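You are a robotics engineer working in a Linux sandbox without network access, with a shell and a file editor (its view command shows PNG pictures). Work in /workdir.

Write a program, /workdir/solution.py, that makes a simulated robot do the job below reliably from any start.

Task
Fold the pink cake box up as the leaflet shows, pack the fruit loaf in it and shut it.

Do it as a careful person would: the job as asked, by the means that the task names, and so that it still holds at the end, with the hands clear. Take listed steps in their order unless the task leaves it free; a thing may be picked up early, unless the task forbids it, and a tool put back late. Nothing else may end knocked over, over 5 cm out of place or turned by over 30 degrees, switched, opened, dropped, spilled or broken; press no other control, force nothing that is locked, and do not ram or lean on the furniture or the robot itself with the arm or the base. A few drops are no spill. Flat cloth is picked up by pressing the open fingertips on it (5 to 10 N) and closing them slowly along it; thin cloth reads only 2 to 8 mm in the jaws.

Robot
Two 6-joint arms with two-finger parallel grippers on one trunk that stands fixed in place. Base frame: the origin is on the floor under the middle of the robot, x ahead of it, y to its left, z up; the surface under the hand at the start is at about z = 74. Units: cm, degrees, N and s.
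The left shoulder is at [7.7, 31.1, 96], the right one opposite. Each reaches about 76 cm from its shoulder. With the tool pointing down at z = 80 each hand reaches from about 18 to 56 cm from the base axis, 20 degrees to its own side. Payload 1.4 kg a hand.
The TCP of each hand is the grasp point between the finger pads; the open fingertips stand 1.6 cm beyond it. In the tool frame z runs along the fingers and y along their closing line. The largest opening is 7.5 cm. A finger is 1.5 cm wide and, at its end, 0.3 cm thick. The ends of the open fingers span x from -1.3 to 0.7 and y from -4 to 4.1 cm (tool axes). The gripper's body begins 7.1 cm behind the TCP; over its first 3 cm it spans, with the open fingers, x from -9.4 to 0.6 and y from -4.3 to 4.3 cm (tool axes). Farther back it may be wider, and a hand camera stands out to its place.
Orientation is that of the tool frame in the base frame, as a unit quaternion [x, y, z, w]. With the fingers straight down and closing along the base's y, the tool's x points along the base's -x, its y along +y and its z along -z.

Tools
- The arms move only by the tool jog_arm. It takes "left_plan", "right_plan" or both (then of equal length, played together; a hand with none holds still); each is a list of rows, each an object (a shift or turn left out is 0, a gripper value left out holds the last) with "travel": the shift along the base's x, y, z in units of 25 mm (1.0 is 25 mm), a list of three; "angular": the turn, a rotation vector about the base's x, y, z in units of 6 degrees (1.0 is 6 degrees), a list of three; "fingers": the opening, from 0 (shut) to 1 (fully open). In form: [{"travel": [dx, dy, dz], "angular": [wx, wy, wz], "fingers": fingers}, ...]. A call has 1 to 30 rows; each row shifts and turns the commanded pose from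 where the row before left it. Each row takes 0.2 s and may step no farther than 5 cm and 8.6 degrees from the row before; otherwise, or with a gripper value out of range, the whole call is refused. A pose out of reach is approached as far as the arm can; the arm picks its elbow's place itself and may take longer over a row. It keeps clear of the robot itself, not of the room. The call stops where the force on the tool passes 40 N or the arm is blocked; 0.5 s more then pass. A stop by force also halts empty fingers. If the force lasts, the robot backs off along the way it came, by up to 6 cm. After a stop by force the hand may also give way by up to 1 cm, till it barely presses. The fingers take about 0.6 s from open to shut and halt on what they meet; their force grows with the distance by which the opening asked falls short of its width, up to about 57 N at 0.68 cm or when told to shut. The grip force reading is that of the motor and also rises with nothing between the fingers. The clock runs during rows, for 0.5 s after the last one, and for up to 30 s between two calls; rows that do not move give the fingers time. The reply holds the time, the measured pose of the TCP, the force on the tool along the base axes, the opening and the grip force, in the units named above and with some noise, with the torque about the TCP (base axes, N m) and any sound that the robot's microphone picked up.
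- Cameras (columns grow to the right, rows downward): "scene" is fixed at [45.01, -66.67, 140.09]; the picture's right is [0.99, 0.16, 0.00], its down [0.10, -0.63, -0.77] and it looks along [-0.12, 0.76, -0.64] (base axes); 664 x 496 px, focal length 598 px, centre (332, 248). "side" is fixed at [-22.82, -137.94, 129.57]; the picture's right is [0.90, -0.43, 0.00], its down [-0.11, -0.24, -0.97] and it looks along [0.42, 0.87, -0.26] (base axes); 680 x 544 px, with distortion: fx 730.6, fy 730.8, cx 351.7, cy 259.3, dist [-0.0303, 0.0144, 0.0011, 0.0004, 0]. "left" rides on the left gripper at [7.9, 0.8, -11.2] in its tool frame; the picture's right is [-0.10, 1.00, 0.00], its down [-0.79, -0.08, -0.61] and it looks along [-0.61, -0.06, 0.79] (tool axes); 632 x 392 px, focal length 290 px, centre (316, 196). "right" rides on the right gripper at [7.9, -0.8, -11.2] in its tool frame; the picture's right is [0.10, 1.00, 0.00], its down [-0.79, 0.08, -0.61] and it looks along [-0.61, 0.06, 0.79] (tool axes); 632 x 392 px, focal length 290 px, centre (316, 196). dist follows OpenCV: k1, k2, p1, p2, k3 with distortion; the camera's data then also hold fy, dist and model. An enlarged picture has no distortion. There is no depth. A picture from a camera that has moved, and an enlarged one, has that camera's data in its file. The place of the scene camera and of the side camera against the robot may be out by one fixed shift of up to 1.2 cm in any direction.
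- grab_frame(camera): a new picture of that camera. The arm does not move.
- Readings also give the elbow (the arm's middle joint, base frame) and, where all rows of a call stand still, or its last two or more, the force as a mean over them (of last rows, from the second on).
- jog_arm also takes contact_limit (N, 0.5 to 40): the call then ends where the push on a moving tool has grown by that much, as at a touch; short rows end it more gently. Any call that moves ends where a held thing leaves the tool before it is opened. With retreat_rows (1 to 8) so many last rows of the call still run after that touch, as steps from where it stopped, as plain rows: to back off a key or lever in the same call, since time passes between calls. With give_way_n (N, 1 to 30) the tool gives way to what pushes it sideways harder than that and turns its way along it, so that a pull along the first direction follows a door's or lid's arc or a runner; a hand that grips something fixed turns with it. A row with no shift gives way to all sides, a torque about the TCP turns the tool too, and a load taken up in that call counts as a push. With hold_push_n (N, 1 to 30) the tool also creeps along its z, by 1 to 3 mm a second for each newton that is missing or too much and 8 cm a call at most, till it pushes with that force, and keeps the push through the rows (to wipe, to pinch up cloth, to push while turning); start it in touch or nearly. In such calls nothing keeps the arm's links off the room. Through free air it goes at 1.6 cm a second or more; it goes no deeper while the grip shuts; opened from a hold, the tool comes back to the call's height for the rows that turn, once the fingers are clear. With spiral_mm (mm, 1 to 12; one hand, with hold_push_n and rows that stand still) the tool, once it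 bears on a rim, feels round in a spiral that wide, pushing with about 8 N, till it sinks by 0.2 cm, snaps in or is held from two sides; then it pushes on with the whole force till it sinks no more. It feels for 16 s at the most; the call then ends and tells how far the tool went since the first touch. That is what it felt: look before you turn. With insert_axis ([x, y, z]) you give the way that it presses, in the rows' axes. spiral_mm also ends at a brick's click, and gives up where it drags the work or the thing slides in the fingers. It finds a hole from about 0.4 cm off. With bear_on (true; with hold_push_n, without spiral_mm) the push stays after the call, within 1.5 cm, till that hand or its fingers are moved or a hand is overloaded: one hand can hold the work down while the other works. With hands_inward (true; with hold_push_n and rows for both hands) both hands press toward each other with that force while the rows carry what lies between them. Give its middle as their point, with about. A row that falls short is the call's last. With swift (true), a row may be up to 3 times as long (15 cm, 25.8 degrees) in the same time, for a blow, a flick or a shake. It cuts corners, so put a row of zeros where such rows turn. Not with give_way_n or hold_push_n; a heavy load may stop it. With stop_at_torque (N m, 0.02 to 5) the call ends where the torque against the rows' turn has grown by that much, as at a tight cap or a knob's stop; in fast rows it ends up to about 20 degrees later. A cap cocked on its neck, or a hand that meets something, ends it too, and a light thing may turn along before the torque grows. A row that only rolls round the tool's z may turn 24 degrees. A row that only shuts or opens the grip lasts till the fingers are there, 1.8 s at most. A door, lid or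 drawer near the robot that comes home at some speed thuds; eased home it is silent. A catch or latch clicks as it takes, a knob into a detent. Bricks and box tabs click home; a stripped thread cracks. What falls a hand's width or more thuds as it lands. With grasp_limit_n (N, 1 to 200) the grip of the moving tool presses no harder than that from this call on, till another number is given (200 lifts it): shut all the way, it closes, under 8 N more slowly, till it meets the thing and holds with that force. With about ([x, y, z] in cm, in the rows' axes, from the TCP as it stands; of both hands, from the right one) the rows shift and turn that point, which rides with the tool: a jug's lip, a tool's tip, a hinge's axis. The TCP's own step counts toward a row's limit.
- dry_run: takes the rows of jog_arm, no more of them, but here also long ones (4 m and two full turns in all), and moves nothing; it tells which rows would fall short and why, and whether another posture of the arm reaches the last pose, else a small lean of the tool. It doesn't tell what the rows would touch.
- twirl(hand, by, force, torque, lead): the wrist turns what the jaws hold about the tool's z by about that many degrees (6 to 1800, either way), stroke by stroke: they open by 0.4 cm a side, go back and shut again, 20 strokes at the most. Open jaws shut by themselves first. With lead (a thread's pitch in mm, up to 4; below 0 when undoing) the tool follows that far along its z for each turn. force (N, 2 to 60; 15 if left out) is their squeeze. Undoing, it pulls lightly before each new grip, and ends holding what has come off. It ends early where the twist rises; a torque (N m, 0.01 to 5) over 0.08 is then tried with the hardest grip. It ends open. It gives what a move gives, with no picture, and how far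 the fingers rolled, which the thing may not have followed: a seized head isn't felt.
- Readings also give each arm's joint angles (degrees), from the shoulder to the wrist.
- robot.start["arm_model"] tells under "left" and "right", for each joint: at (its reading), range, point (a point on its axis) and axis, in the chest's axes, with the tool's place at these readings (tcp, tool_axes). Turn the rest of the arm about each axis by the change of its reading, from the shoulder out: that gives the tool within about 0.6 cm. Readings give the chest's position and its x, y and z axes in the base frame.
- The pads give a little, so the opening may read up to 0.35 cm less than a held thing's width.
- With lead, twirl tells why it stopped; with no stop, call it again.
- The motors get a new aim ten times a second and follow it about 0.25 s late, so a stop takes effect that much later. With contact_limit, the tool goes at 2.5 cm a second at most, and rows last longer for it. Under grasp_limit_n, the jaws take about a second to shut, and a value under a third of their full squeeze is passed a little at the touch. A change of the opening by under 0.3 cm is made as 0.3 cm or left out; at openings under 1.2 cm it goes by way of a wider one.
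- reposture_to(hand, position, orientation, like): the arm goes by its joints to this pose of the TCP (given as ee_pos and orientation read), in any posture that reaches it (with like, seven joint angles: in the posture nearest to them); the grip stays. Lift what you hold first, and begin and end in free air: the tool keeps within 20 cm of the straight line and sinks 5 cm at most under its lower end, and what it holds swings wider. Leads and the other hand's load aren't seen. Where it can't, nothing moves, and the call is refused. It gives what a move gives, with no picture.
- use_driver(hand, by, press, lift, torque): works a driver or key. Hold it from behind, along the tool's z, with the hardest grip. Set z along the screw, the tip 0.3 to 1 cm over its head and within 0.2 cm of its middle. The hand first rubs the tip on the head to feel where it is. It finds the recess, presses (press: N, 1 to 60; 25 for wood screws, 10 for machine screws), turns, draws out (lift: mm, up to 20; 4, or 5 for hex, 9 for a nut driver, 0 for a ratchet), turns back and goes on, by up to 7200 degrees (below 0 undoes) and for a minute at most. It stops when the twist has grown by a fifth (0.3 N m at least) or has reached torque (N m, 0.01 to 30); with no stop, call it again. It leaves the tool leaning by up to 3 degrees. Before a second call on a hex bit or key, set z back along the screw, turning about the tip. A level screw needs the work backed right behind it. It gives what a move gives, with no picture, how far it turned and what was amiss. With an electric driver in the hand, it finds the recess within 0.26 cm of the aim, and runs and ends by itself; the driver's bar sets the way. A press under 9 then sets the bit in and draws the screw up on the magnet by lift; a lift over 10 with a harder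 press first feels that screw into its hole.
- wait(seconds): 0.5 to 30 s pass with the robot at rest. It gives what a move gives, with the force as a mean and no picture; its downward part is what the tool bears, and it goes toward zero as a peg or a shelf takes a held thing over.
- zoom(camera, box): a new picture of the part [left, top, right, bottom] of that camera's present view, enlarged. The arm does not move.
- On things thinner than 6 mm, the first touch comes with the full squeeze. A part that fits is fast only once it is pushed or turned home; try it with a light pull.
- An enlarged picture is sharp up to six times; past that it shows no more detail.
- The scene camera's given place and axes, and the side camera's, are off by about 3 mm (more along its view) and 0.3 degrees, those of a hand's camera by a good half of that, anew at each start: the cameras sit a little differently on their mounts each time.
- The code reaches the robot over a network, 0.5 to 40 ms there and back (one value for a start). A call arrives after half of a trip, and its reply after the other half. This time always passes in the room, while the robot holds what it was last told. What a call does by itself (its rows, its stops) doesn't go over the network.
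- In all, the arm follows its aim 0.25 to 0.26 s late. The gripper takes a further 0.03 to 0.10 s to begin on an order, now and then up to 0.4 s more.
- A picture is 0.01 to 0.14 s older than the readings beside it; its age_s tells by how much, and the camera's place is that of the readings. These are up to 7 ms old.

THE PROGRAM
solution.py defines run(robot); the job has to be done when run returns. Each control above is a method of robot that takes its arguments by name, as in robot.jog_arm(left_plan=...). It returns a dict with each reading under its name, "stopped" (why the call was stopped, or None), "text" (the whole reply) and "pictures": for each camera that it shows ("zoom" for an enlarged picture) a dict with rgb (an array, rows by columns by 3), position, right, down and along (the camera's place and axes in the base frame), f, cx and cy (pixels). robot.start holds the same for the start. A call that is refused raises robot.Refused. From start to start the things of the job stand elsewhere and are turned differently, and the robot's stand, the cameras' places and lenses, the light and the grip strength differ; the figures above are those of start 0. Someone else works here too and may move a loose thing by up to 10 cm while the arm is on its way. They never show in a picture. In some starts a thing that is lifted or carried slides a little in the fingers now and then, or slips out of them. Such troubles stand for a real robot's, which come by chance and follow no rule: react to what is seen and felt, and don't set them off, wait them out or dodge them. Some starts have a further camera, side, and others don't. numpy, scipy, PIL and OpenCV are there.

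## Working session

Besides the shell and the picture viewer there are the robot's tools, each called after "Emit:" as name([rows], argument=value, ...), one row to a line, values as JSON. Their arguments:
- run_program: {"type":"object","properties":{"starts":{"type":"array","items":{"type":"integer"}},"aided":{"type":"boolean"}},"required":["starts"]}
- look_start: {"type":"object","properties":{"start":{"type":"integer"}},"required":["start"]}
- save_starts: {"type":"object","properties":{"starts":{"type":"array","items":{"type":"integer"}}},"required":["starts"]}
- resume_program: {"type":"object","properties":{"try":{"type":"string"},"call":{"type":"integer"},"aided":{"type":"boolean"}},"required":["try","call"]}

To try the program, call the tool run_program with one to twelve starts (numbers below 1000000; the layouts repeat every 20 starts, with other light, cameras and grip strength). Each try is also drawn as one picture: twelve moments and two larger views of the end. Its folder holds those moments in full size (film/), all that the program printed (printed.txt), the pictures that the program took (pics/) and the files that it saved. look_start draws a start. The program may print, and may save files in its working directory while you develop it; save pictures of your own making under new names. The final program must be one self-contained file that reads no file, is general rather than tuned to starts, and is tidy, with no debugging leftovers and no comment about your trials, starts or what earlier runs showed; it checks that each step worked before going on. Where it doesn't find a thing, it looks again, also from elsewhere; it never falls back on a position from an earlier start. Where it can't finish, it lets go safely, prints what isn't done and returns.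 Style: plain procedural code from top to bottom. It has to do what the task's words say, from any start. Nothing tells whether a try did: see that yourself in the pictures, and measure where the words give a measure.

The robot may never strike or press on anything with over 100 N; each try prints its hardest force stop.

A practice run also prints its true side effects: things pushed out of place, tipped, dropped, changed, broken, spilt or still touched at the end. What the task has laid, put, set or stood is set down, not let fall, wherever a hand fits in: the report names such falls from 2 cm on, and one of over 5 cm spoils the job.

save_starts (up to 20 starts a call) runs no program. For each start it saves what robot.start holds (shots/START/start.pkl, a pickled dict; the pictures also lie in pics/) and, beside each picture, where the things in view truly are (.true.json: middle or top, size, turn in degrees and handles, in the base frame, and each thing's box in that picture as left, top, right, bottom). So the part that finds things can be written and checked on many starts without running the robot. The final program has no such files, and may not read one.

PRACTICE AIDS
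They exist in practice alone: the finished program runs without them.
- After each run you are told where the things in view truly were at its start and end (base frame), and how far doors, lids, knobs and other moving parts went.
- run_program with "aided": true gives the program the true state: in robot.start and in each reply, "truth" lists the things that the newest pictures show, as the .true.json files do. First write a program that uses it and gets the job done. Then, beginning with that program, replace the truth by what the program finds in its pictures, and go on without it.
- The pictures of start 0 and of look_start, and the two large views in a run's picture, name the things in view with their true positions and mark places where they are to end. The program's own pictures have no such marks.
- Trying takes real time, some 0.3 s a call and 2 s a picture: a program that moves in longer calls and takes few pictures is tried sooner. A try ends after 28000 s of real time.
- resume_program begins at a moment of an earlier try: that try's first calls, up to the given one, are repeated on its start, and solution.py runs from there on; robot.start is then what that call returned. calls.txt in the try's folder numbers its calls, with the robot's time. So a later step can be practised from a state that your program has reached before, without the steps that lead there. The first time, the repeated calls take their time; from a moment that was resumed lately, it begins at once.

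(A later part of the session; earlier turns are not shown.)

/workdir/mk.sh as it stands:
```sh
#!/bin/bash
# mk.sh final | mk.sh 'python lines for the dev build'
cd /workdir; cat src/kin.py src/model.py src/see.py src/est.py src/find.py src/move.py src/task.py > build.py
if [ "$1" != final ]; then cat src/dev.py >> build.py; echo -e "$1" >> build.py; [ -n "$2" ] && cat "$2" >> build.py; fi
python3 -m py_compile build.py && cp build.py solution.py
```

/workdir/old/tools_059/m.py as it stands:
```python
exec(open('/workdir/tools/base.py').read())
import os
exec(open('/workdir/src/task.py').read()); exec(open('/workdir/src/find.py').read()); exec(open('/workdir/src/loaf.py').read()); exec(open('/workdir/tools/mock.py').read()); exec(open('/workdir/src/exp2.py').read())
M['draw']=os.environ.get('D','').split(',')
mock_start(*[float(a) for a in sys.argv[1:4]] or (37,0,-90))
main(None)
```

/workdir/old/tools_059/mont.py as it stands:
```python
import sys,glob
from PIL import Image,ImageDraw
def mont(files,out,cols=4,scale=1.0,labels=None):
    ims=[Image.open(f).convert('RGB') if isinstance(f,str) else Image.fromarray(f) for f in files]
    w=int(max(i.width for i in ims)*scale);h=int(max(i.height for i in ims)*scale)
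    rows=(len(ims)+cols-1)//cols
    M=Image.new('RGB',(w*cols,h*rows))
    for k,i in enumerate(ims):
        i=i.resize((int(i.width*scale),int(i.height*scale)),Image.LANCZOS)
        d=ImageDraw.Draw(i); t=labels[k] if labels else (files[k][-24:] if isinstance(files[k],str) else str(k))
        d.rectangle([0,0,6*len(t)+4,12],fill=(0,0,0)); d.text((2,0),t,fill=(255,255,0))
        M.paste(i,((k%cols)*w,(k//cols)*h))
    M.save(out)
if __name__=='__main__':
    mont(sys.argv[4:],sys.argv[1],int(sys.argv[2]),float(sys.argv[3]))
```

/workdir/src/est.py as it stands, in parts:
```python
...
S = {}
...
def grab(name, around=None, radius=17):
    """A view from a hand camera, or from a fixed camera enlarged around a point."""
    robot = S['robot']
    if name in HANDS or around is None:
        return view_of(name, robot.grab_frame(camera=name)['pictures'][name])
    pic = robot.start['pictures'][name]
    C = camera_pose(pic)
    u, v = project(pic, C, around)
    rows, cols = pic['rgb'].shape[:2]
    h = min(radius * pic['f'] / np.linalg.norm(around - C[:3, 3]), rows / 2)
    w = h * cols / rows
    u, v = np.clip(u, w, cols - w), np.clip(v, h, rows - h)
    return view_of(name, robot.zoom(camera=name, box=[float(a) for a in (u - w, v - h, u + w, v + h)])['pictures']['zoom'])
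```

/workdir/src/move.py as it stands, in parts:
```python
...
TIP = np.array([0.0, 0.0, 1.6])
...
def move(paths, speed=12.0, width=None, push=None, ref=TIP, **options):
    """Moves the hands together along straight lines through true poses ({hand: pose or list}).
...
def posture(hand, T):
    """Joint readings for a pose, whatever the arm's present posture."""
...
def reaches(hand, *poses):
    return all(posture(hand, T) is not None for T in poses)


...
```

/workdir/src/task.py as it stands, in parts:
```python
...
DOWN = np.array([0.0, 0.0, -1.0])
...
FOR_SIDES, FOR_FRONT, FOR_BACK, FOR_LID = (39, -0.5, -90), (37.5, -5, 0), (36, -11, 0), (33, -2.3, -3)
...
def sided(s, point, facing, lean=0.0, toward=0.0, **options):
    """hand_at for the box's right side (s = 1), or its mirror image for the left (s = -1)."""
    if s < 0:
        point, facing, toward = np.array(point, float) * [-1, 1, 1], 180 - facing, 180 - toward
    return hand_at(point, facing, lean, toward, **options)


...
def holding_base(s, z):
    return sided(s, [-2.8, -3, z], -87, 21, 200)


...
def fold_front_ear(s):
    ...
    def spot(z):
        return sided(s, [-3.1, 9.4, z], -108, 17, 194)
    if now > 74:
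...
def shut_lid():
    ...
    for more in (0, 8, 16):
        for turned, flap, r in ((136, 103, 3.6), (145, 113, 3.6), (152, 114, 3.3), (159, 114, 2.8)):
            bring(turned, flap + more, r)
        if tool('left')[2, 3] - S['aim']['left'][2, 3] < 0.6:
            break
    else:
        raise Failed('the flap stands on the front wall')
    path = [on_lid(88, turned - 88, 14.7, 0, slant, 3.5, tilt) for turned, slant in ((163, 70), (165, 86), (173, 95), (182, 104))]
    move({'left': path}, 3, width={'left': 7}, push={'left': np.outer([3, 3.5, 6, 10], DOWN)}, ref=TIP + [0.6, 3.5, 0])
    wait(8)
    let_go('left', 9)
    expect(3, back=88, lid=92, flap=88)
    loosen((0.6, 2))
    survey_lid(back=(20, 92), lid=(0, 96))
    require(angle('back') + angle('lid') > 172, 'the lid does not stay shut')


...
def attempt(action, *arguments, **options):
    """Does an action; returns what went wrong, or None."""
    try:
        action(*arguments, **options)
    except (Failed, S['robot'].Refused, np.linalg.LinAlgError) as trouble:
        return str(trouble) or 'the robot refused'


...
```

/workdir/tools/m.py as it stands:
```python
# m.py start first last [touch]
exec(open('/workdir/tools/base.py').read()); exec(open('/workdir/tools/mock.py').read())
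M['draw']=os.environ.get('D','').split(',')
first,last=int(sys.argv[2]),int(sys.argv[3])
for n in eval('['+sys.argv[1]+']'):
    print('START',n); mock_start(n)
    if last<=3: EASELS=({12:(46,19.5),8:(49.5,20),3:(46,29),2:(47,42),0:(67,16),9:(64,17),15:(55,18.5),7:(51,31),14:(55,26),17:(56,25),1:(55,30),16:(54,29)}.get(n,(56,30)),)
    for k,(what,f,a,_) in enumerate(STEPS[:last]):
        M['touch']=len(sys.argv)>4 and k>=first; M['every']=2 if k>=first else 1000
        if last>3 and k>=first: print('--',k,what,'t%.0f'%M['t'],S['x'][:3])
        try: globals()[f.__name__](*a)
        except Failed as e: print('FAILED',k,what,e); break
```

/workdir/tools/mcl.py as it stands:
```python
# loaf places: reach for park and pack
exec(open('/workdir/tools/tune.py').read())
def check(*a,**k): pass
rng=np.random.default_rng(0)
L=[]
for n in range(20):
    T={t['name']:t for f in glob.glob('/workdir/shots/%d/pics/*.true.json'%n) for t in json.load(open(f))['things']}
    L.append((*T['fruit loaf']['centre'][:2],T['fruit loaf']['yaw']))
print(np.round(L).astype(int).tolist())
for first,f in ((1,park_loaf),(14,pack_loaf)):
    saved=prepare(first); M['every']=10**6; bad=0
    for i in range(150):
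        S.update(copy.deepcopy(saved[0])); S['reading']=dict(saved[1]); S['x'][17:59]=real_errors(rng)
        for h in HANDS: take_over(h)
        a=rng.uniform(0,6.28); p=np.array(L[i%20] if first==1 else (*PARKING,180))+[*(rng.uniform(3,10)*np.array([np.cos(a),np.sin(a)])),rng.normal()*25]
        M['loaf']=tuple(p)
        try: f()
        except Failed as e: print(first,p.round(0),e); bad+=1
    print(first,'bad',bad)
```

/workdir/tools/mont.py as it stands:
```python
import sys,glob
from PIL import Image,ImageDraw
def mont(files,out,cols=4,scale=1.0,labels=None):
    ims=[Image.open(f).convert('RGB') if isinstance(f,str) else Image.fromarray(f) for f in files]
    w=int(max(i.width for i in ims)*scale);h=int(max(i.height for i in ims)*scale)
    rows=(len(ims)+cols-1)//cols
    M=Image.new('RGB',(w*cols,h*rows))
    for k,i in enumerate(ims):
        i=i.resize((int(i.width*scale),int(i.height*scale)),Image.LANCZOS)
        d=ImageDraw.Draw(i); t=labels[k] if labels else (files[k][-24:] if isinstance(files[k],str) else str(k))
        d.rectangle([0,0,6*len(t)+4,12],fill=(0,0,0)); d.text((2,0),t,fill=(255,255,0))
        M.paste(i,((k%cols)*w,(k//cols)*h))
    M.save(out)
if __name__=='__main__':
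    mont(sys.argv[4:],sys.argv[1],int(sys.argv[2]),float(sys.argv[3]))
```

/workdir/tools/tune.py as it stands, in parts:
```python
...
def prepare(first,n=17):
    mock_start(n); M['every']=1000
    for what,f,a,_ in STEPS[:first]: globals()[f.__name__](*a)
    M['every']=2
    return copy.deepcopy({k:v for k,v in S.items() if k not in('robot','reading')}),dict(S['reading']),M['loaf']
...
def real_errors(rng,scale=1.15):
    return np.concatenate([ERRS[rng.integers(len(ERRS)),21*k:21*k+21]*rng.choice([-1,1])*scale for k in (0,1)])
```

View /workdir/v/a.png

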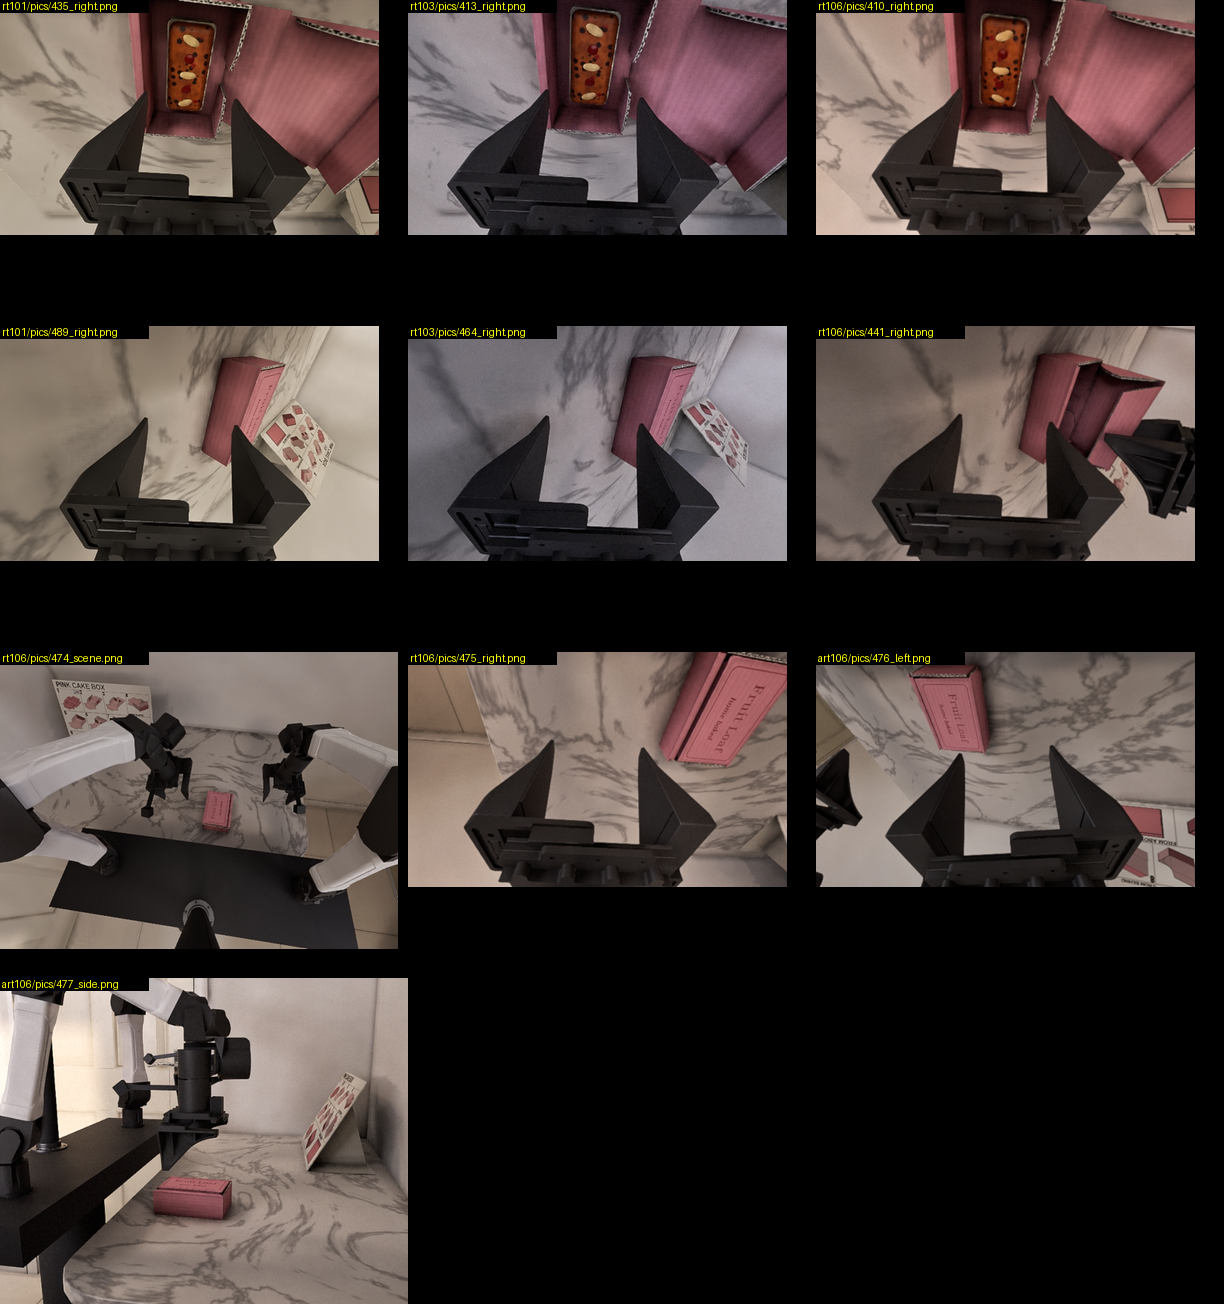

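```bash
cd /workdir && for s in 105 108; do n=$(grep -n reposture runs/100_start$s/calls.txt | head -1 | cut -d: -f1); sed -n "$((n-22)),$((n+45))p" runs/100_start$s/calls.txt | sed 's/jog_arm/j/;s/grab_frame/G/;s/ s / /' | tr '\n' ';'; echo; done; cp solution.py old/solution_100.py; cat > solution.py <<'EOF'
def run(robot):
    print('\n'.join(l[:300] for l in robot.start['text'].split('\n') if not l.startswith(('truth','[','{',' '))))
EOF
```

```text
95 157.1 j;96 157.1 G;97 157.2 G;98 158.8 j;99 159.8 j;100 161.9 j;101 163.6 j;102 165.3 j;103 169.9 j;104 171.4 j;105 173.8 j;106 177.5 j;107 190.0 wait;108 192.6 j;109 195.5 j;110 196.4 j;111 199.6 j;112 199.6 G;113 199.6 G;114 201.1 j;115 202.6 j;116 203.7 j;117 204.4 reposture_to;118 205.6 j;119 206.7 j;120 207.4 reposture_to;121 208.4 j;122 209.9 j;123 209.9 G;124 210.0 G;125 210.0 G;126 210.0 G;127 218.3 j;128 223.3 j;129 224.2 j;130 224.2 G;131 224.2 G;132 225.9 j;133 226.8 j;134 228.5 j;135 229.9 j;136 231.6 j;137 233.1 j;138 237.9 j;139 246.4 wait;140 249.3 j;141 250.1 j;142 251.4 j;143 252.7 j;144 255.2 j;145 256.3 j;146 258.4 j;147 259.3 j;148 262.6 j;149 262.6 G;150 262.6 G;151 264.4 j;152 269.4 j;153 270.4 j;154 270.4 G;155 270.5 G;156 272.1 j;157 273.1 j;158 274.8 j;159 276.1 j;160 278.0 j;161 279.6 j;162 284.3 j;sed: invalid option -- '7'
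Usage: sed [OPTION]... {script-only-if-no-other-script} [input-file]...

  -n, --quiet, --silent
                 suppress automatic printing of pattern space
      --debug
                 annotate program execution
  -e script, --expression=script
                 add the script to the commands to be executed
  -f script-file, --file=script-file
                 add the contents of script-file to the commands to be executed
  --follow-symlinks
                 follow symlinks when processing in place
  -i[SUFFIX], --in-place[=SUFFIX]
                 edit files in place (makes backup if SUFFIX supplied)
  -l N, --line-length=N
                 specify the desired line-wrap length for the 'l' command
  --posix
                 disable all GNU extensions.
  -E, -r, --regexp-extended
                 use extended regular expressions in the script
                 (for portability use POSIX -E).
  -s, --separate
                 consider files as separate rather than as a single,
                 continuous long stream.
      --sandbox
                 operate in sandbox mode (disable e/r/w commands).
  -u, --unbuffered
                 load minimal amounts of data from the input files and flush
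                 the output buffers more often
  -z, --null-data
                 separate lines by NUL characters
      --help     display this help and exit
      --version  output version information and exit

If no -e, --expression, -f, or --file option is given, then the first
non-option argument is taken as the sed script to interpret.  All
remaining arguments are names of input files; if no input files are
specified, then the standard input is read.

GNU sed home page: <https://www.gnu.org/software/sed/>.
General help using GNU software: <https://www.gnu.org/gethelp/>.
```

Emit:
resume_program(try="100_start106", call=412, aided=true)

```text
start 106: the program ran to its end; ended at 697 s after 0 calls; force stops 0; side effects: cake box lid is still touched; picture: runs/101_start106/film.png
truly, at the start (base frame, cm): pink cake box middle [38.0, 15.2, 74.1], turned -89.0 degrees; fruit loaf middle [38.8, -6.2, 75.5], turned -116.0 degrees; pink cake box inside top [38.2, 15.2, 74.3], turned -89.0 degrees; pink cake box left front ear middle [30.0, 25.3, 74.1], turned to -0.0 degrees (shut 90.0, open 0.0); pink cake box left side middle [37.7, 25.5, 74.1], turned to -0.0 degrees (shut 90.0, open 0.0); pink cake box front wall middle [30.2, 15.0, 74.1], turned to -0.0 degrees (shut 90.0, open 0.0); pink cake box wall top middle [27.2, 14.9, 74.1], turned to -0.0 degrees (shut 90.0, open 0.0); pink cake box inner wall middle [24.2, 14.8, 74.1], turned to -0.0 degrees (shut 90.0, open 0.0); pink cake box left back ear middle [45.5, 25.7, 74.1], turned to 0.0 degrees (shut 90.0, open 0.0); pink cake box back wall middle [45.8, 15.4, 74.1], turned to -0.0 degrees (shut 90.0, open 0.0); pink cake box right front ear middle [30.5, 4.7, 74.1], turned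 to -0.0 degrees (shut 90.0, open 0.0); pink cake box right side middle [38.2, 4.9, 74.1], turned to -0.0 degrees (shut 90.0, open 0.0); pink cake box left lid wing middle [53.1, 24.6, 74.1], turned to 0.0 degrees (shut 90.0, open 0.0); pink cake box lid middle [53.1, 15.6, 74.1], turned to -0.0 degrees (shut 90.0, open 0.0); pink cake box right back ear middle [46.0, 5.1, 74.1], turned to 0.0 degrees (shut 90.0, open 0.0); pink cake box right lid wing middle [53.6, 6.6, 74.1], turned to 0.0 degrees (shut 90.0, open 0.0)
truly, at the end (base frame, cm): pink cake box middle [32.7, -3.2, 74.1], turned -3.0 degrees; fruit loaf middle [32.6, -2.9, 75.8], turned 177.0 degrees; pink cake box inside top [32.7, -3.0, 74.3], turned -3.0 degrees; pink cake box lid middle [32.7, -2.7, 79.1], turned to 93.6 degrees (shut 90.0, open 0.0); pink cake box wall top middle [32.5, -8.0, 79.5], turned to 85.0 degrees (shut 90.0, open 0.0); pink cake box inner wall middle [32.5, -7.6, 76.9], turned to 94.2 degrees (shut 90.0, open 0.0); pink cake box lid flap middle [32.5, -7.3, 76.6], turned to 86.6 degrees (shut 90.0, open 0.0); pink cake box front wall middle [32.5, -8.3, 76.8], turned to 89.5 degrees (shut 90.0, open 0.0); pink cake box back wall middle [33.0, 2.0, 76.8], turned to 90.5 degrees (shut 90.0, open 0.0); pink cake box right front ear middle [37.2, -8.2, 76.8], turned to 89.6 degrees (shut 90.0, open 0.0); pink cake box left front ear middle [27.8, -7.8, 76.8], turned to 89.6 degrees (shut 90.0, open 0.0); pink cake box right lid wing middle [39.9, -3.1, 77.3], turned to 92.0 degrees (shut 90.0, open 0.0); pink cake box right back ear middle [37.7, 1.3, 76.8], turned to 93.3 degrees (shut 90.0, open 0.0); pink cake box left lid wing middle [25.6, -2.5, 77.3], turned to 91.3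 degrees (shut 90.0, open 0.0); pink cake box left back ear middle [28.2, 1.9, 76.8], turned to 90.1 degrees (shut 90.0, open 0.0); pink cake box right side middle [40.4, -3.5, 76.8], turned to 89.9 degrees (shut 90.0, open 0.0)
truly, parts that move: pink cake box left front ear turns from 90 (shut) to 0 (open) degrees: -0 at the start, -27.9 to 143.5 on the way, 89.6 at the end; pink cake box left side turns from 90 (shut) to 0 (open) degrees: -0 at the start, -0 to 146.5 on the way, 89.5 at the end; pink cake box front wall turns from 90 (shut) to 0 (open) degrees: -0 at the start, -0.9 to 90.6 on the way, 89.5 at the end; pink cake box wall top turns from 90 (shut) to 0 (open) degrees: -0 at the start, -0 to 97.3 on the way, 85 at the end; pink cake box inner wall turns from 90 (shut) to 0 (open) degrees: -0 at the start, -0 to 105 on the way, 94.2 at the end; pink cake box left back ear turns from 90 (shut) to 0 (open) degrees: 0 at the start, -27.9 to 156.7 on the way, 90.1 at the end; pink cake box back wall turns from 90 (shut) to 0 (open) degrees: -0 at the start, -0.4 to 90.5 on the way, 90.5 at the end; pink cake box right front ear turns from 90 (shut) to 0 (open) degrees: -0 at the start, -27.6 to 149.7 on the way, 89.6 at the end
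clock: 697.4
left_ee_pos: [32.23, -5.68, 83.01]
left_orientation: [0.018, 0.977, -0.115, 0.176]
left_force: [0.3, 1.0, 4.9]
left_torque: [0.27, 0.05, 0.02]
left_width: 6.97
left_gripper_force: 0.1
left_joint angles: [52.2, 30.2, 0.0, 102.7, 23.8, 97.3, 48.5]
left_elbow: [15.4, 17.91, 118.81]
right_ee_pos: [27.79, -20.41, 79.53]
right_orientation: [-0.006, 0.917, 0.398, 0.017]
right_force: [-0.1, -0.1, -0.1]
right_torque: [-0.01, 0.04, -0.04]
right_width: 7.5
right_gripper_force: 0.2
right_joint angles: [-5.7, 25.0, 0.0, 137.2, 21.6, 43.1, -8.1]
right_elbow: [19.1, -31.29, 119.89]
left joints allow a turn about the tool's z of: [170.0, -70.0]
right joints allow a turn about the tool's z of: [130.0, -110.0]
chest position: [-0.01, 0.0, 96.0]
chest axes: [[1.0, 0.0, 0.0001], [0.0, 1.0, 0.0], [-0.0001, 0.0, 1.0]]
head pan, tilt: [7.5, 63.7]
stops so far: 1
stopped in row 11 (left hand): the arm was blocked (hand on something outside); the commanded pose is now the measured one
```

```bash
cd /workdir && ./mk.sh final && md5sum solution.py
head -48 runs/100_start108/calls.txt | sed 's/jog_arm/j/;s/grab_frame/G/;s/ s / /' | tr '\n' ';'; echo; ls runs/100_start108/pics/*.png | head -20 | sed 's|.*/||' | tr '\n' ' '; echo; ls runs/100_start105/pics/1[0-4]*.png | sed 's|.*/||' | tr '\n' ' '; sed -n '/^def look/,$p' src/est.py
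```

```text
d66e6561f2252964b7f4978371ecc468  solution.py
1 2.0 G;2 2.0 G;3 2.1 G;4 3.0 j;5 5.6 j;6 6.5 j;7 7.4 j;8 8.3 j;9 9.3 j;10 9.3 G;11 11.4 j;12 12.3 j;13 13.3 j;14 14.2 j;15 18.7 j;16 22.2 j;17 23.4 j;18 24.1 j;19 25.6 j;20 27.5 j;21 27.5 G;22 28.5 j;23 31.6 j;24 32.5 j;25 34.1 j;26 35.6 j;27 37.5 j;28 40.5 j;29 42.8 j;30 44.2 j;31 47.1 j;32 47.1 G;33 47.2 G;34 47.2 G;35 47.3 G;36 50.0 j;37 52.8 j;38 54.3 j;39 56.2 j;40 60.2 j;41 62.6 j;42 64.2 j;43 67.1 j;44 67.2 G;45 67.2 G;46 67.2 G;47 67.3 G;48 70.1 j;
000_left.png 000_right.png 000_scene.png 000_side.png 001_scene.png 002_right.png 003_side.png 011_right.png 025_right.png 039_scene.png 040_right.png 041_left.png 042_side.png 054_scene.png 055_right.png 056_left.png 057_side.png 069_scene.png 070_right.png 071_left.png 
112_left.png 113_right.png 117_left.png 118_right.png 136_left.png 137_right.png 142_left.png 143_right.png 
```

```bash
cd /workdir && cat src/find.py
```

```text
# ---------------------------------------------------------------- finding the box and the loaf

CELL = 0.5
GRID = np.stack(np.meshgrid(np.arange(-10, 90, CELL), np.arange(-50, 62, CELL), [TABLE + CARD], indexing='ij'), -1)[:, :, 0]


def wrap(deg):
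    return (deg + 180) % 360 - 180


def tally(views, x):
    """How many outline points are found in the views, and how many should be: those before other card needn't."""
    hits = total = 0
    for view in views:
        place_camera(view, x)
        R, target, ok = match_outline(view, frames(x), 4)
        found = ok & (np.linalg.norm(target - R[:, 4:6], axis=1) < 3)
        backed = profiles(render(view, frames(x)), R[:, 4:6], R[:, 6:8], np.array([6.0]))[:, 0] > 0 if len(R) else found
        hits, total = hits + found.sum(), total + (found | ~backed).sum()
    return hits, total


def agreement(views, x):
    hits, total = tally(views, x)
    return hits / max(total, 60)


def likeness(views, x):
    """Rates an estimate: outline that is there counts for it; outline that isn't, and wrongly coloured areas, against it."""
    hits, total = tally(views, x)
    wrong = 0
    for view in views:
        drawn = render(view, frames(x), 4) > 0
        seen, blind = (m[2::4, 2::4][:drawn.shape[0], :drawn.shape[1]] for m in (view['mask'], view['hidden'] | view['crust']))
        wrong += ((drawn != seen) & ~blind).sum()
    return hits - 0.5 * (total - hits) - 0.15 * wrong


def scan_crease(views, name, angles):
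    """Sets a crease to that one of the angles at which the box is most like the views."""
    def at(a):
        x = S['x'].copy()
        x[ANGLE_AT[name]] = a
        return x
    expect(4, **{name: max(angles, key=lambda a: likeness(views, at(a)))})


def table_map(view):
    """What a view says of each cell of the table: above 0 where pink card hides it, below 0 where it is bare."""
    u = project(view['pic'], view['C'], GRID).astype(np.float32)
    evidence = np.where(view['mask'], 1, np.where(view['hidden'], 0, -0.5)).astype(np.float32)
    weight = ((GRID - view['C'][:3, 3]) @ view['C'][:3, 2] > 3) * (1 if view['name'] in HANDS else 2)
    return (cv2.remap(evidence, u[..., 0], u[..., 1], cv2.INTER_NEAREST) * weight).astype(np.float32)


def shadow(view, x, half=56):
    """The cells round the box's middle that it hides from the camera."""
    out, eye = np.zeros((2 * half + 1, 2 * half + 1), np.float32), view['C'][:3, 3]
    for name, T in frames(x).items():
        P = apply(T, np.c_[PANELS[name]['poly'], np.zeros(len(PANELS[name]['poly']))])
        P = eye + (P - eye) * ((TABLE + CARD - eye[2]) / np.minimum(P[:, 2] - eye[2], -2))[:, None]
        cv2.fillPoly(out, [np.round((P[:, 1::-1] - x[1::-1]) / CELL + half).astype(np.int32)], 1)
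    return out


def likely_places(views):
    """Tries the box, folded as it is, at all places and turns. Returns the three best unlike ones."""
    maps, found, best = [table_map(v) for v in views], [], []
    near = np.linalg.norm(GRID[..., :2] - [38, 8], axis=2) < 36
    for yaw in range(-180, 180, 6):
        x = np.r_[S['x'][:2], yaw, S['x'][3:]]
        score = near * sum(cv2.dilate(cv2.filter2D(m, -1, shadow(v, x), borderType=cv2.BORDER_CONSTANT),
                                      np.ones((9, 9) if v['name'] in HANDS else (3, 3))) for v, m in zip(views, maps))
        cell = np.unravel_index(np.argmax(cv2.GaussianBlur(score, (0, 0), 2)), score.shape)
        found.append((score.max(), *GRID[cell][:2], yaw))
    for _, *place in sorted(found, reverse=True):
        if all(abs(wrap(place[2] - p[2])) > 25 for p in best):
            best.append(place)
    return best[:3]


def fit_creases(views, spans, ranges):
    """As fit; the creases whose angle is in doubt are first searched for over their ranges (low, high)."""
    loosen(**{name: 15 for name in ranges})
    x, P = fit(views, S['x'], spans)
    if not ranges:
        return x, P
    before, S['x'] = S['x'], x
    for name in list(ranges) * min(len(ranges), 2):
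        scan_crease(views, name, np.arange(ranges[name][0], ranges[name][1] + 1, 4))
        before[ANGLE_AT[name]] = angle(name)
    x, S['x'] = S['x'], before
    return fit(views, x, (6, 4, 3, 3))


def locate_box(views, **ranges):
    """Finds the box anywhere in the views. Tells whether it did."""
    before, fits = (S['x'], S['P']), []
    for place in [before[0][:3]] + likely_places(views):
        S['x'], S['P'] = np.r_[place, before[0][3:]], before[1].copy()
        S['P'][:3] = S['P'][:, :3] = 0
        loosen((1.5, 4))
        x, P = fit_creases(views, (40, 30, 20, 12, 8, 5, 3, 3), ranges)
        fits.append((agreement(views, x), x, P))
    quality, x, P = max(fits, key=lambda f: f[0])
    S['x'], S['P'] = (x, P) if quality > 0.6 else before
    for view in views:
        place_camera(view, S['x'])
    return quality > 0.6


def look(*cameras, **ranges):
    """Updates the estimate from new pictures."""
    views = [grab(name, box()[:3, 3]) for name in cameras]
    x, P = fit_creases(views, (25, 15, 8, 5, 3, 3), ranges)
    if agreement(views, x) < 0.5:
        raise Failed('the box is not where it was')
    S['x'], S['P'] = x, P
    return views


def on_plane(view, pixels, z):
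    """Where the rays through pixels meet the level z."""
    pic, C = view['pic'], view['C']
    rays = np.c_[(np.asarray(pixels, float) + 0.5 - [pic['cx'], pic['cy']]) / pic['f'], np.ones(len(pixels))] @ C[:3, :3].T
    return C[:3, 3] + rays * ((z - C[2, 3]) / np.minimum(rays[:, 2], -0.05))[:, None]


def see_loaf(view, height=0.0):
    """The top of a loaf that stands at a height above the table, as (x, y, yaw, how far its outline is from a whole loaf's), or None."""
    mask = cv2.morphologyEx(view['crust'].astype(np.uint8), cv2.MORPH_OPEN, np.ones((3, 3), np.uint8))
    mask = cv2.morphologyEx(mask, cv2.MORPH_CLOSE, np.ones((9, 9), np.uint8))
    best = None
    for contour in cv2.findContours(mask, cv2.RETR_EXTERNAL, cv2.CHAIN_APPROX_NONE)[0]:
        P = on_plane(view, contour[:, 0], TABLE + height + 2.65)[:, :2].astype(np.float32)
        (x, y), (a, b), yaw = cv2.minAreaRect(P)
        if a < b:
            a, b, yaw = b, a, yaw + 90
        misfit = abs(a - 10.9) + 2 * abs(b - 5.1)
        if a * b > 8 and a < 16 and b < 9 and 12 < x < 70 and abs(y) < 50 and (best is None or misfit < best[3]):
            best = x, y, yaw, misfit
    return best
```

```bash
cd /workdir && grep -n reposture runs/100_start108/calls.txt; n=$(grep -n reposture runs/100_start108/calls.txt | head -1 | cut -d: -f1); sed -n "$((n-22)),$((n+35))p" runs/100_start108/calls.txt | sed 's/jog_arm/j/;s/grab_frame/G/;s/ s / /' | tr '\n' ';'; cat > /tmp/ear.py <<'EOF'
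exec(open('/workdir/tools/tune.py').read())
rng=np.random.default_rng(0); saved=prepare(5)
import collections
for lean,tw in ((17,194),(20,194),(23,194),(23,185),(26,190)):
  c=collections.Counter(); rng=np.random.default_rng(0)
  for i in range(200):
    S.update(copy.deepcopy(saved[0])); S['x'][17:59]=real_errors(rng)
    S['x'][:3]=np.array(FOR_SIDES)+rng.uniform(-1,1,3)*[1.5,1.5,5]
    for s in (1,-1):
        for z in (7,5,2):
            c[s,z]+=not reaches('left' if s>0 else 'right',sided(s,[-3.1,9.4,z],-108,lean,tw))
        c[s,'base']+=not reaches('left' if s>0 else 'right',holding_base(s,7))
  print(lean,tw,dict(c))
S.update(copy.deepcopy(saved[0])); S['x'][:3]=FOR_SIDES
print(posture('left',sided(1,[-3.1,9.4,7],-108,17,194)),S['arm']['left']['range'].T)
EOF
python3 /tmp/ear.py
```

```text
117:117 204.4 s reposture_to
120:120 207.4 s reposture_to
95 157.1 j;96 157.1 G;97 157.2 G;98 158.8 j;99 159.8 j;100 161.9 j;101 163.6 j;102 165.3 j;103 169.9 j;104 171.4 j;105 173.8 j;106 177.5 j;107 190.0 wait;108 192.6 j;109 195.5 j;110 196.4 j;111 199.6 j;112 199.6 G;113 199.6 G;114 201.1 j;115 202.6 j;116 203.7 j;117 204.4 reposture_to;118 205.6 j;119 206.7 j;120 207.4 reposture_to;121 208.4 j;122 209.9 j;123 209.9 G;124 210.0 G;125 210.0 G;126 210.0 G;127 218.3 j;128 223.3 j;129 224.2 j;130 224.2 G;131 224.2 G;132 225.9 j;133 226.8 j;134 228.5 j;135 229.9 j;136 231.6 j;137 233.1 j;138 237.9 j;139 246.4 wait;140 249.3 j;141 250.1 j;142 251.4 j;143 252.7 j;144 255.2 j;145 256.3 j;146 258.4 j;147 259.3 j;148 262.6 j;149 262.6 G;150 262.6 G;151 264.4 j;152 269.4 j;17 194 {(1, 7): 3, (1, 5): 1, (1, 2): 0, (1, 'base'): 0, (-1, 7): 1, (-1, 5): 0, (-1, 2): 0, (-1, 'base'): 0}
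20 194 {(1, 7): 0, (1, 5): 1, (1, 2): 0, (1, 'base'): 0, (-1, 7): 0, (-1, 5): 0, (-1, 2): 0, (-1, 'base'): 0}
23 194 {(1, 7): 0, (1, 5): 0, (1, 2): 0, (1, 'base'): 0, (-1, 7): 0, (-1, 5): 0, (-1, 2): 0, (-1, 'base'): 0}
23 185 {(1, 7): 3, (1, 5): 0, (1, 2): 1, (1, 'base'): 0, (-1, 7): 0, (-1, 5): 0, (-1, 2): 0, (-1, 'base'): 0}
26 190 {(1, 7): 0, (1, 5): 0, (1, 2): 0, (1, 'base'): 0, (-1, 7): 0, (-1, 5): 0, (-1, 2): 0, (-1, 'base'): 0}
[27.41 58.64 52.85 57.08 77.33 10.69] [[-148.  -88.    2.  -88.    2. -118.]
 [ 173.  118.  175.   88.  178.  118.]]
```

```bash
cd /workdir && python3 - <<'EOF'
s=open('src/task.py').read()
a="return sided(s, [-3.1, 9.4, z], -108, 17, 194)"
assert a in s
s=s.replace(a,"return sided(s, [-3.1, 9.4, z], -108, 17 + 0.8 * z, 194)")
a="""    move({'left': path}, 3, width={'left': 7}, push={'left': np.outer([3, 3.5, 6, 10], DOWN)}, ref=TIP + [0.6, 3.5, 0])
"""
b="""    # The shut lid may stop the arm; the look afterwards tells whether the press has worked.
    attempt(move, {'left': path}, 3, width={'left': 7}, push={'left': np.outer([3, 3.5, 6, 10], DOWN)}, ref=TIP + [0.6, 3.5, 0])
"""
assert a in s
s=s.replace(a,b)
open('src/task.py','w').write(s)
EOF
python3 tools/m.py 17 3 16 | cut -c1-150 | head -70; head -48 runs/100_start105/calls.txt | sed 's/jog_arm/j/;s/grab_frame/G/;s/ s / /' | tr '\n' ';'; ls runs/100_start105/pics/*.png | head -22 | sed 's|.*/||' | tr '\n' ' '
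```

```text
START 17
 take_loaf:1465        t4 easel 1.0 lhand;  
 take_loaf:1475        t6 easel 1.0 lhand;  
 park_loaf:1503        t10 easel 1.0 lhand;  
 put_loaf:1489         t11 easel 1.0 lhand;  
 put_loaf:1492         t12 easel 1.0 lhand;  
 drag:961              t18 easel 0.0 lhand;  
-- 3 fold the right side up t29 [ 39.   -0.5 -90. ]
 lift_side:1089        t45 Chands 3.5 rail/f+1;  
-- 4 fold the left side up t74 [ 39.   -0.5 -90. ]
 lift_side:1077        t77 easel 1.8 lhand;  
 lift_side:1079        t79 easel 1.8 lhand;  
 press:921             t80 easel 1.8 lhand;  
 press:922             t82 easel 1.8 lhand;  
 lift_side:1082        t83 easel 1.8 lhand;  
 lift_side:1083        t85 easel 1.9 lhand;  
 lift_side:1089        t90 easel 2.3 lhand;  
 lift_side:1090        t91 easel 2.3 lhand;  
 fold_side:1108        t93 easel 1.1 lwrist;  
 survey:1056           t118 easel 2.1 lhand;  
-- 5 turn the right front ear in t118 [ 39.   -0.5 -90. ]
-- 6 turn the left front ear in t157 [ 39.   -0.5 -90. ]
-- 7 fold and lock the front wall t196 [ 39.   -0.5 -90. ]
-- 8 turn the left back ear in t267 [37.5 -5.   0. ]
 slide_held:1004       t272 easel 2.2 box;  
-- 9 turn the right back ear in t292 [41. -9. -2.]
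-- 10 fold the back wall up t313 [ 36. -11.   0.]
-- 11 fold the left wing in t342 [ 36. -11.   0.]
-- 12 fold the right wing in t383 [ 48.5 -10.   18. ]
 fold_wing:1324        t394 easel 2.5 lwrist;  
-- 13 fold the flap in t418 [ 37. -13.  31.]
 fold_flap:1359        t452 limit 7.5 lj4;  
-- 14 pack the loaf t455 [33.  -2.3 -3. ]
-- 15 shut the lid t478 [33.  -2.3 -3. ]
 shut_lid:1409         t492 limit 7.3 lj4;  
 survey_lid:1283       t496 limit 7.2 lj4;  
1 2.1 G;2 2.2 G;3 2.2 G;4 3.2 j;5 7.0 j;6 7.9 j;7 8.8 j;8 9.7 j;9 10.6 j;10 10.7 G;11 12.8 j;12 19.7 j;13 20.4 j;14 22.0 j;15 22.7 reposture_to;16 23.8 j;17 24.9 j;18 26.2 j;19 27.6 j;20 28.3 reposture_to;21 29.2 j;22 33.4 j;23 33.4 G;24 33.5 G;25 33.5 G;26 33.5 G;27 35.5 G;28 35.5 G;29 35.6 G;30 36.6 j;31 40.5 j;32 41.4 j;33 42.3 j;34 43.2 j;35 43.3 G;36 45.4 j;37 46.4 j;38 47.3 j;39 48.2 j;40 52.1 j;41 56.5 j;42 57.6 j;43 58.3 j;44 59.8 j;45 61.7 j;46 61.8 G;47 62.7 j;48 65.8 j;000_left.png 000_right.png 000_scene.png 000_side.png 001_scene.png 002_right.png 003_side.png 011_right.png 027_scene.png 028_right.png 029_left.png 030_side.png 031_scene.png 032_right.png 033_side.png 040_right.png 054_right.png 068_scene.png 069_right.png 070_left.png 071_side.png 083_scene.png 
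```

```bash
cd /workdir && R=runs/100_start105/pics; python3 tools/mont.py v/a.png 3 0.62 $R/001_scene.png $R/003_side.png $R/011_right.png $R/031_scene.png $R/033_side.png $R/040_right.png
```

```text
(no output)
```

View /workdir/v/a.png

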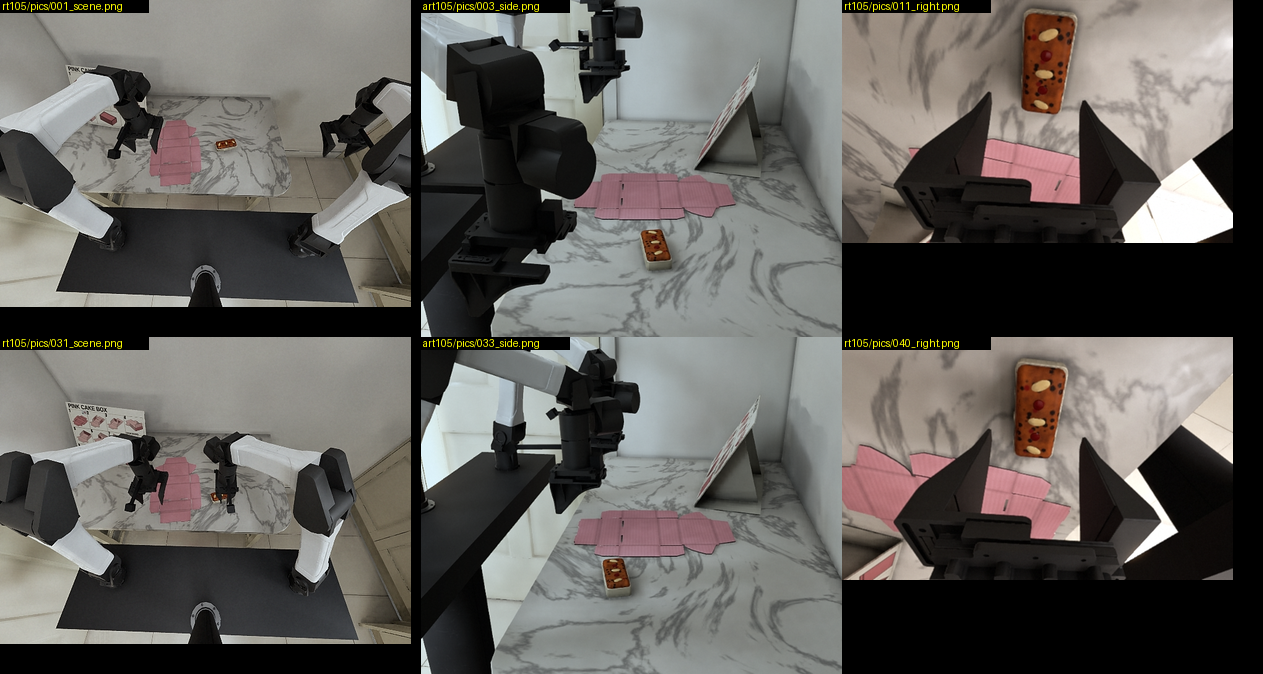

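```bash
cd /workdir && ./mk.sh "DEV.update(keep=False)" && echo ok
```

```text
ok
```

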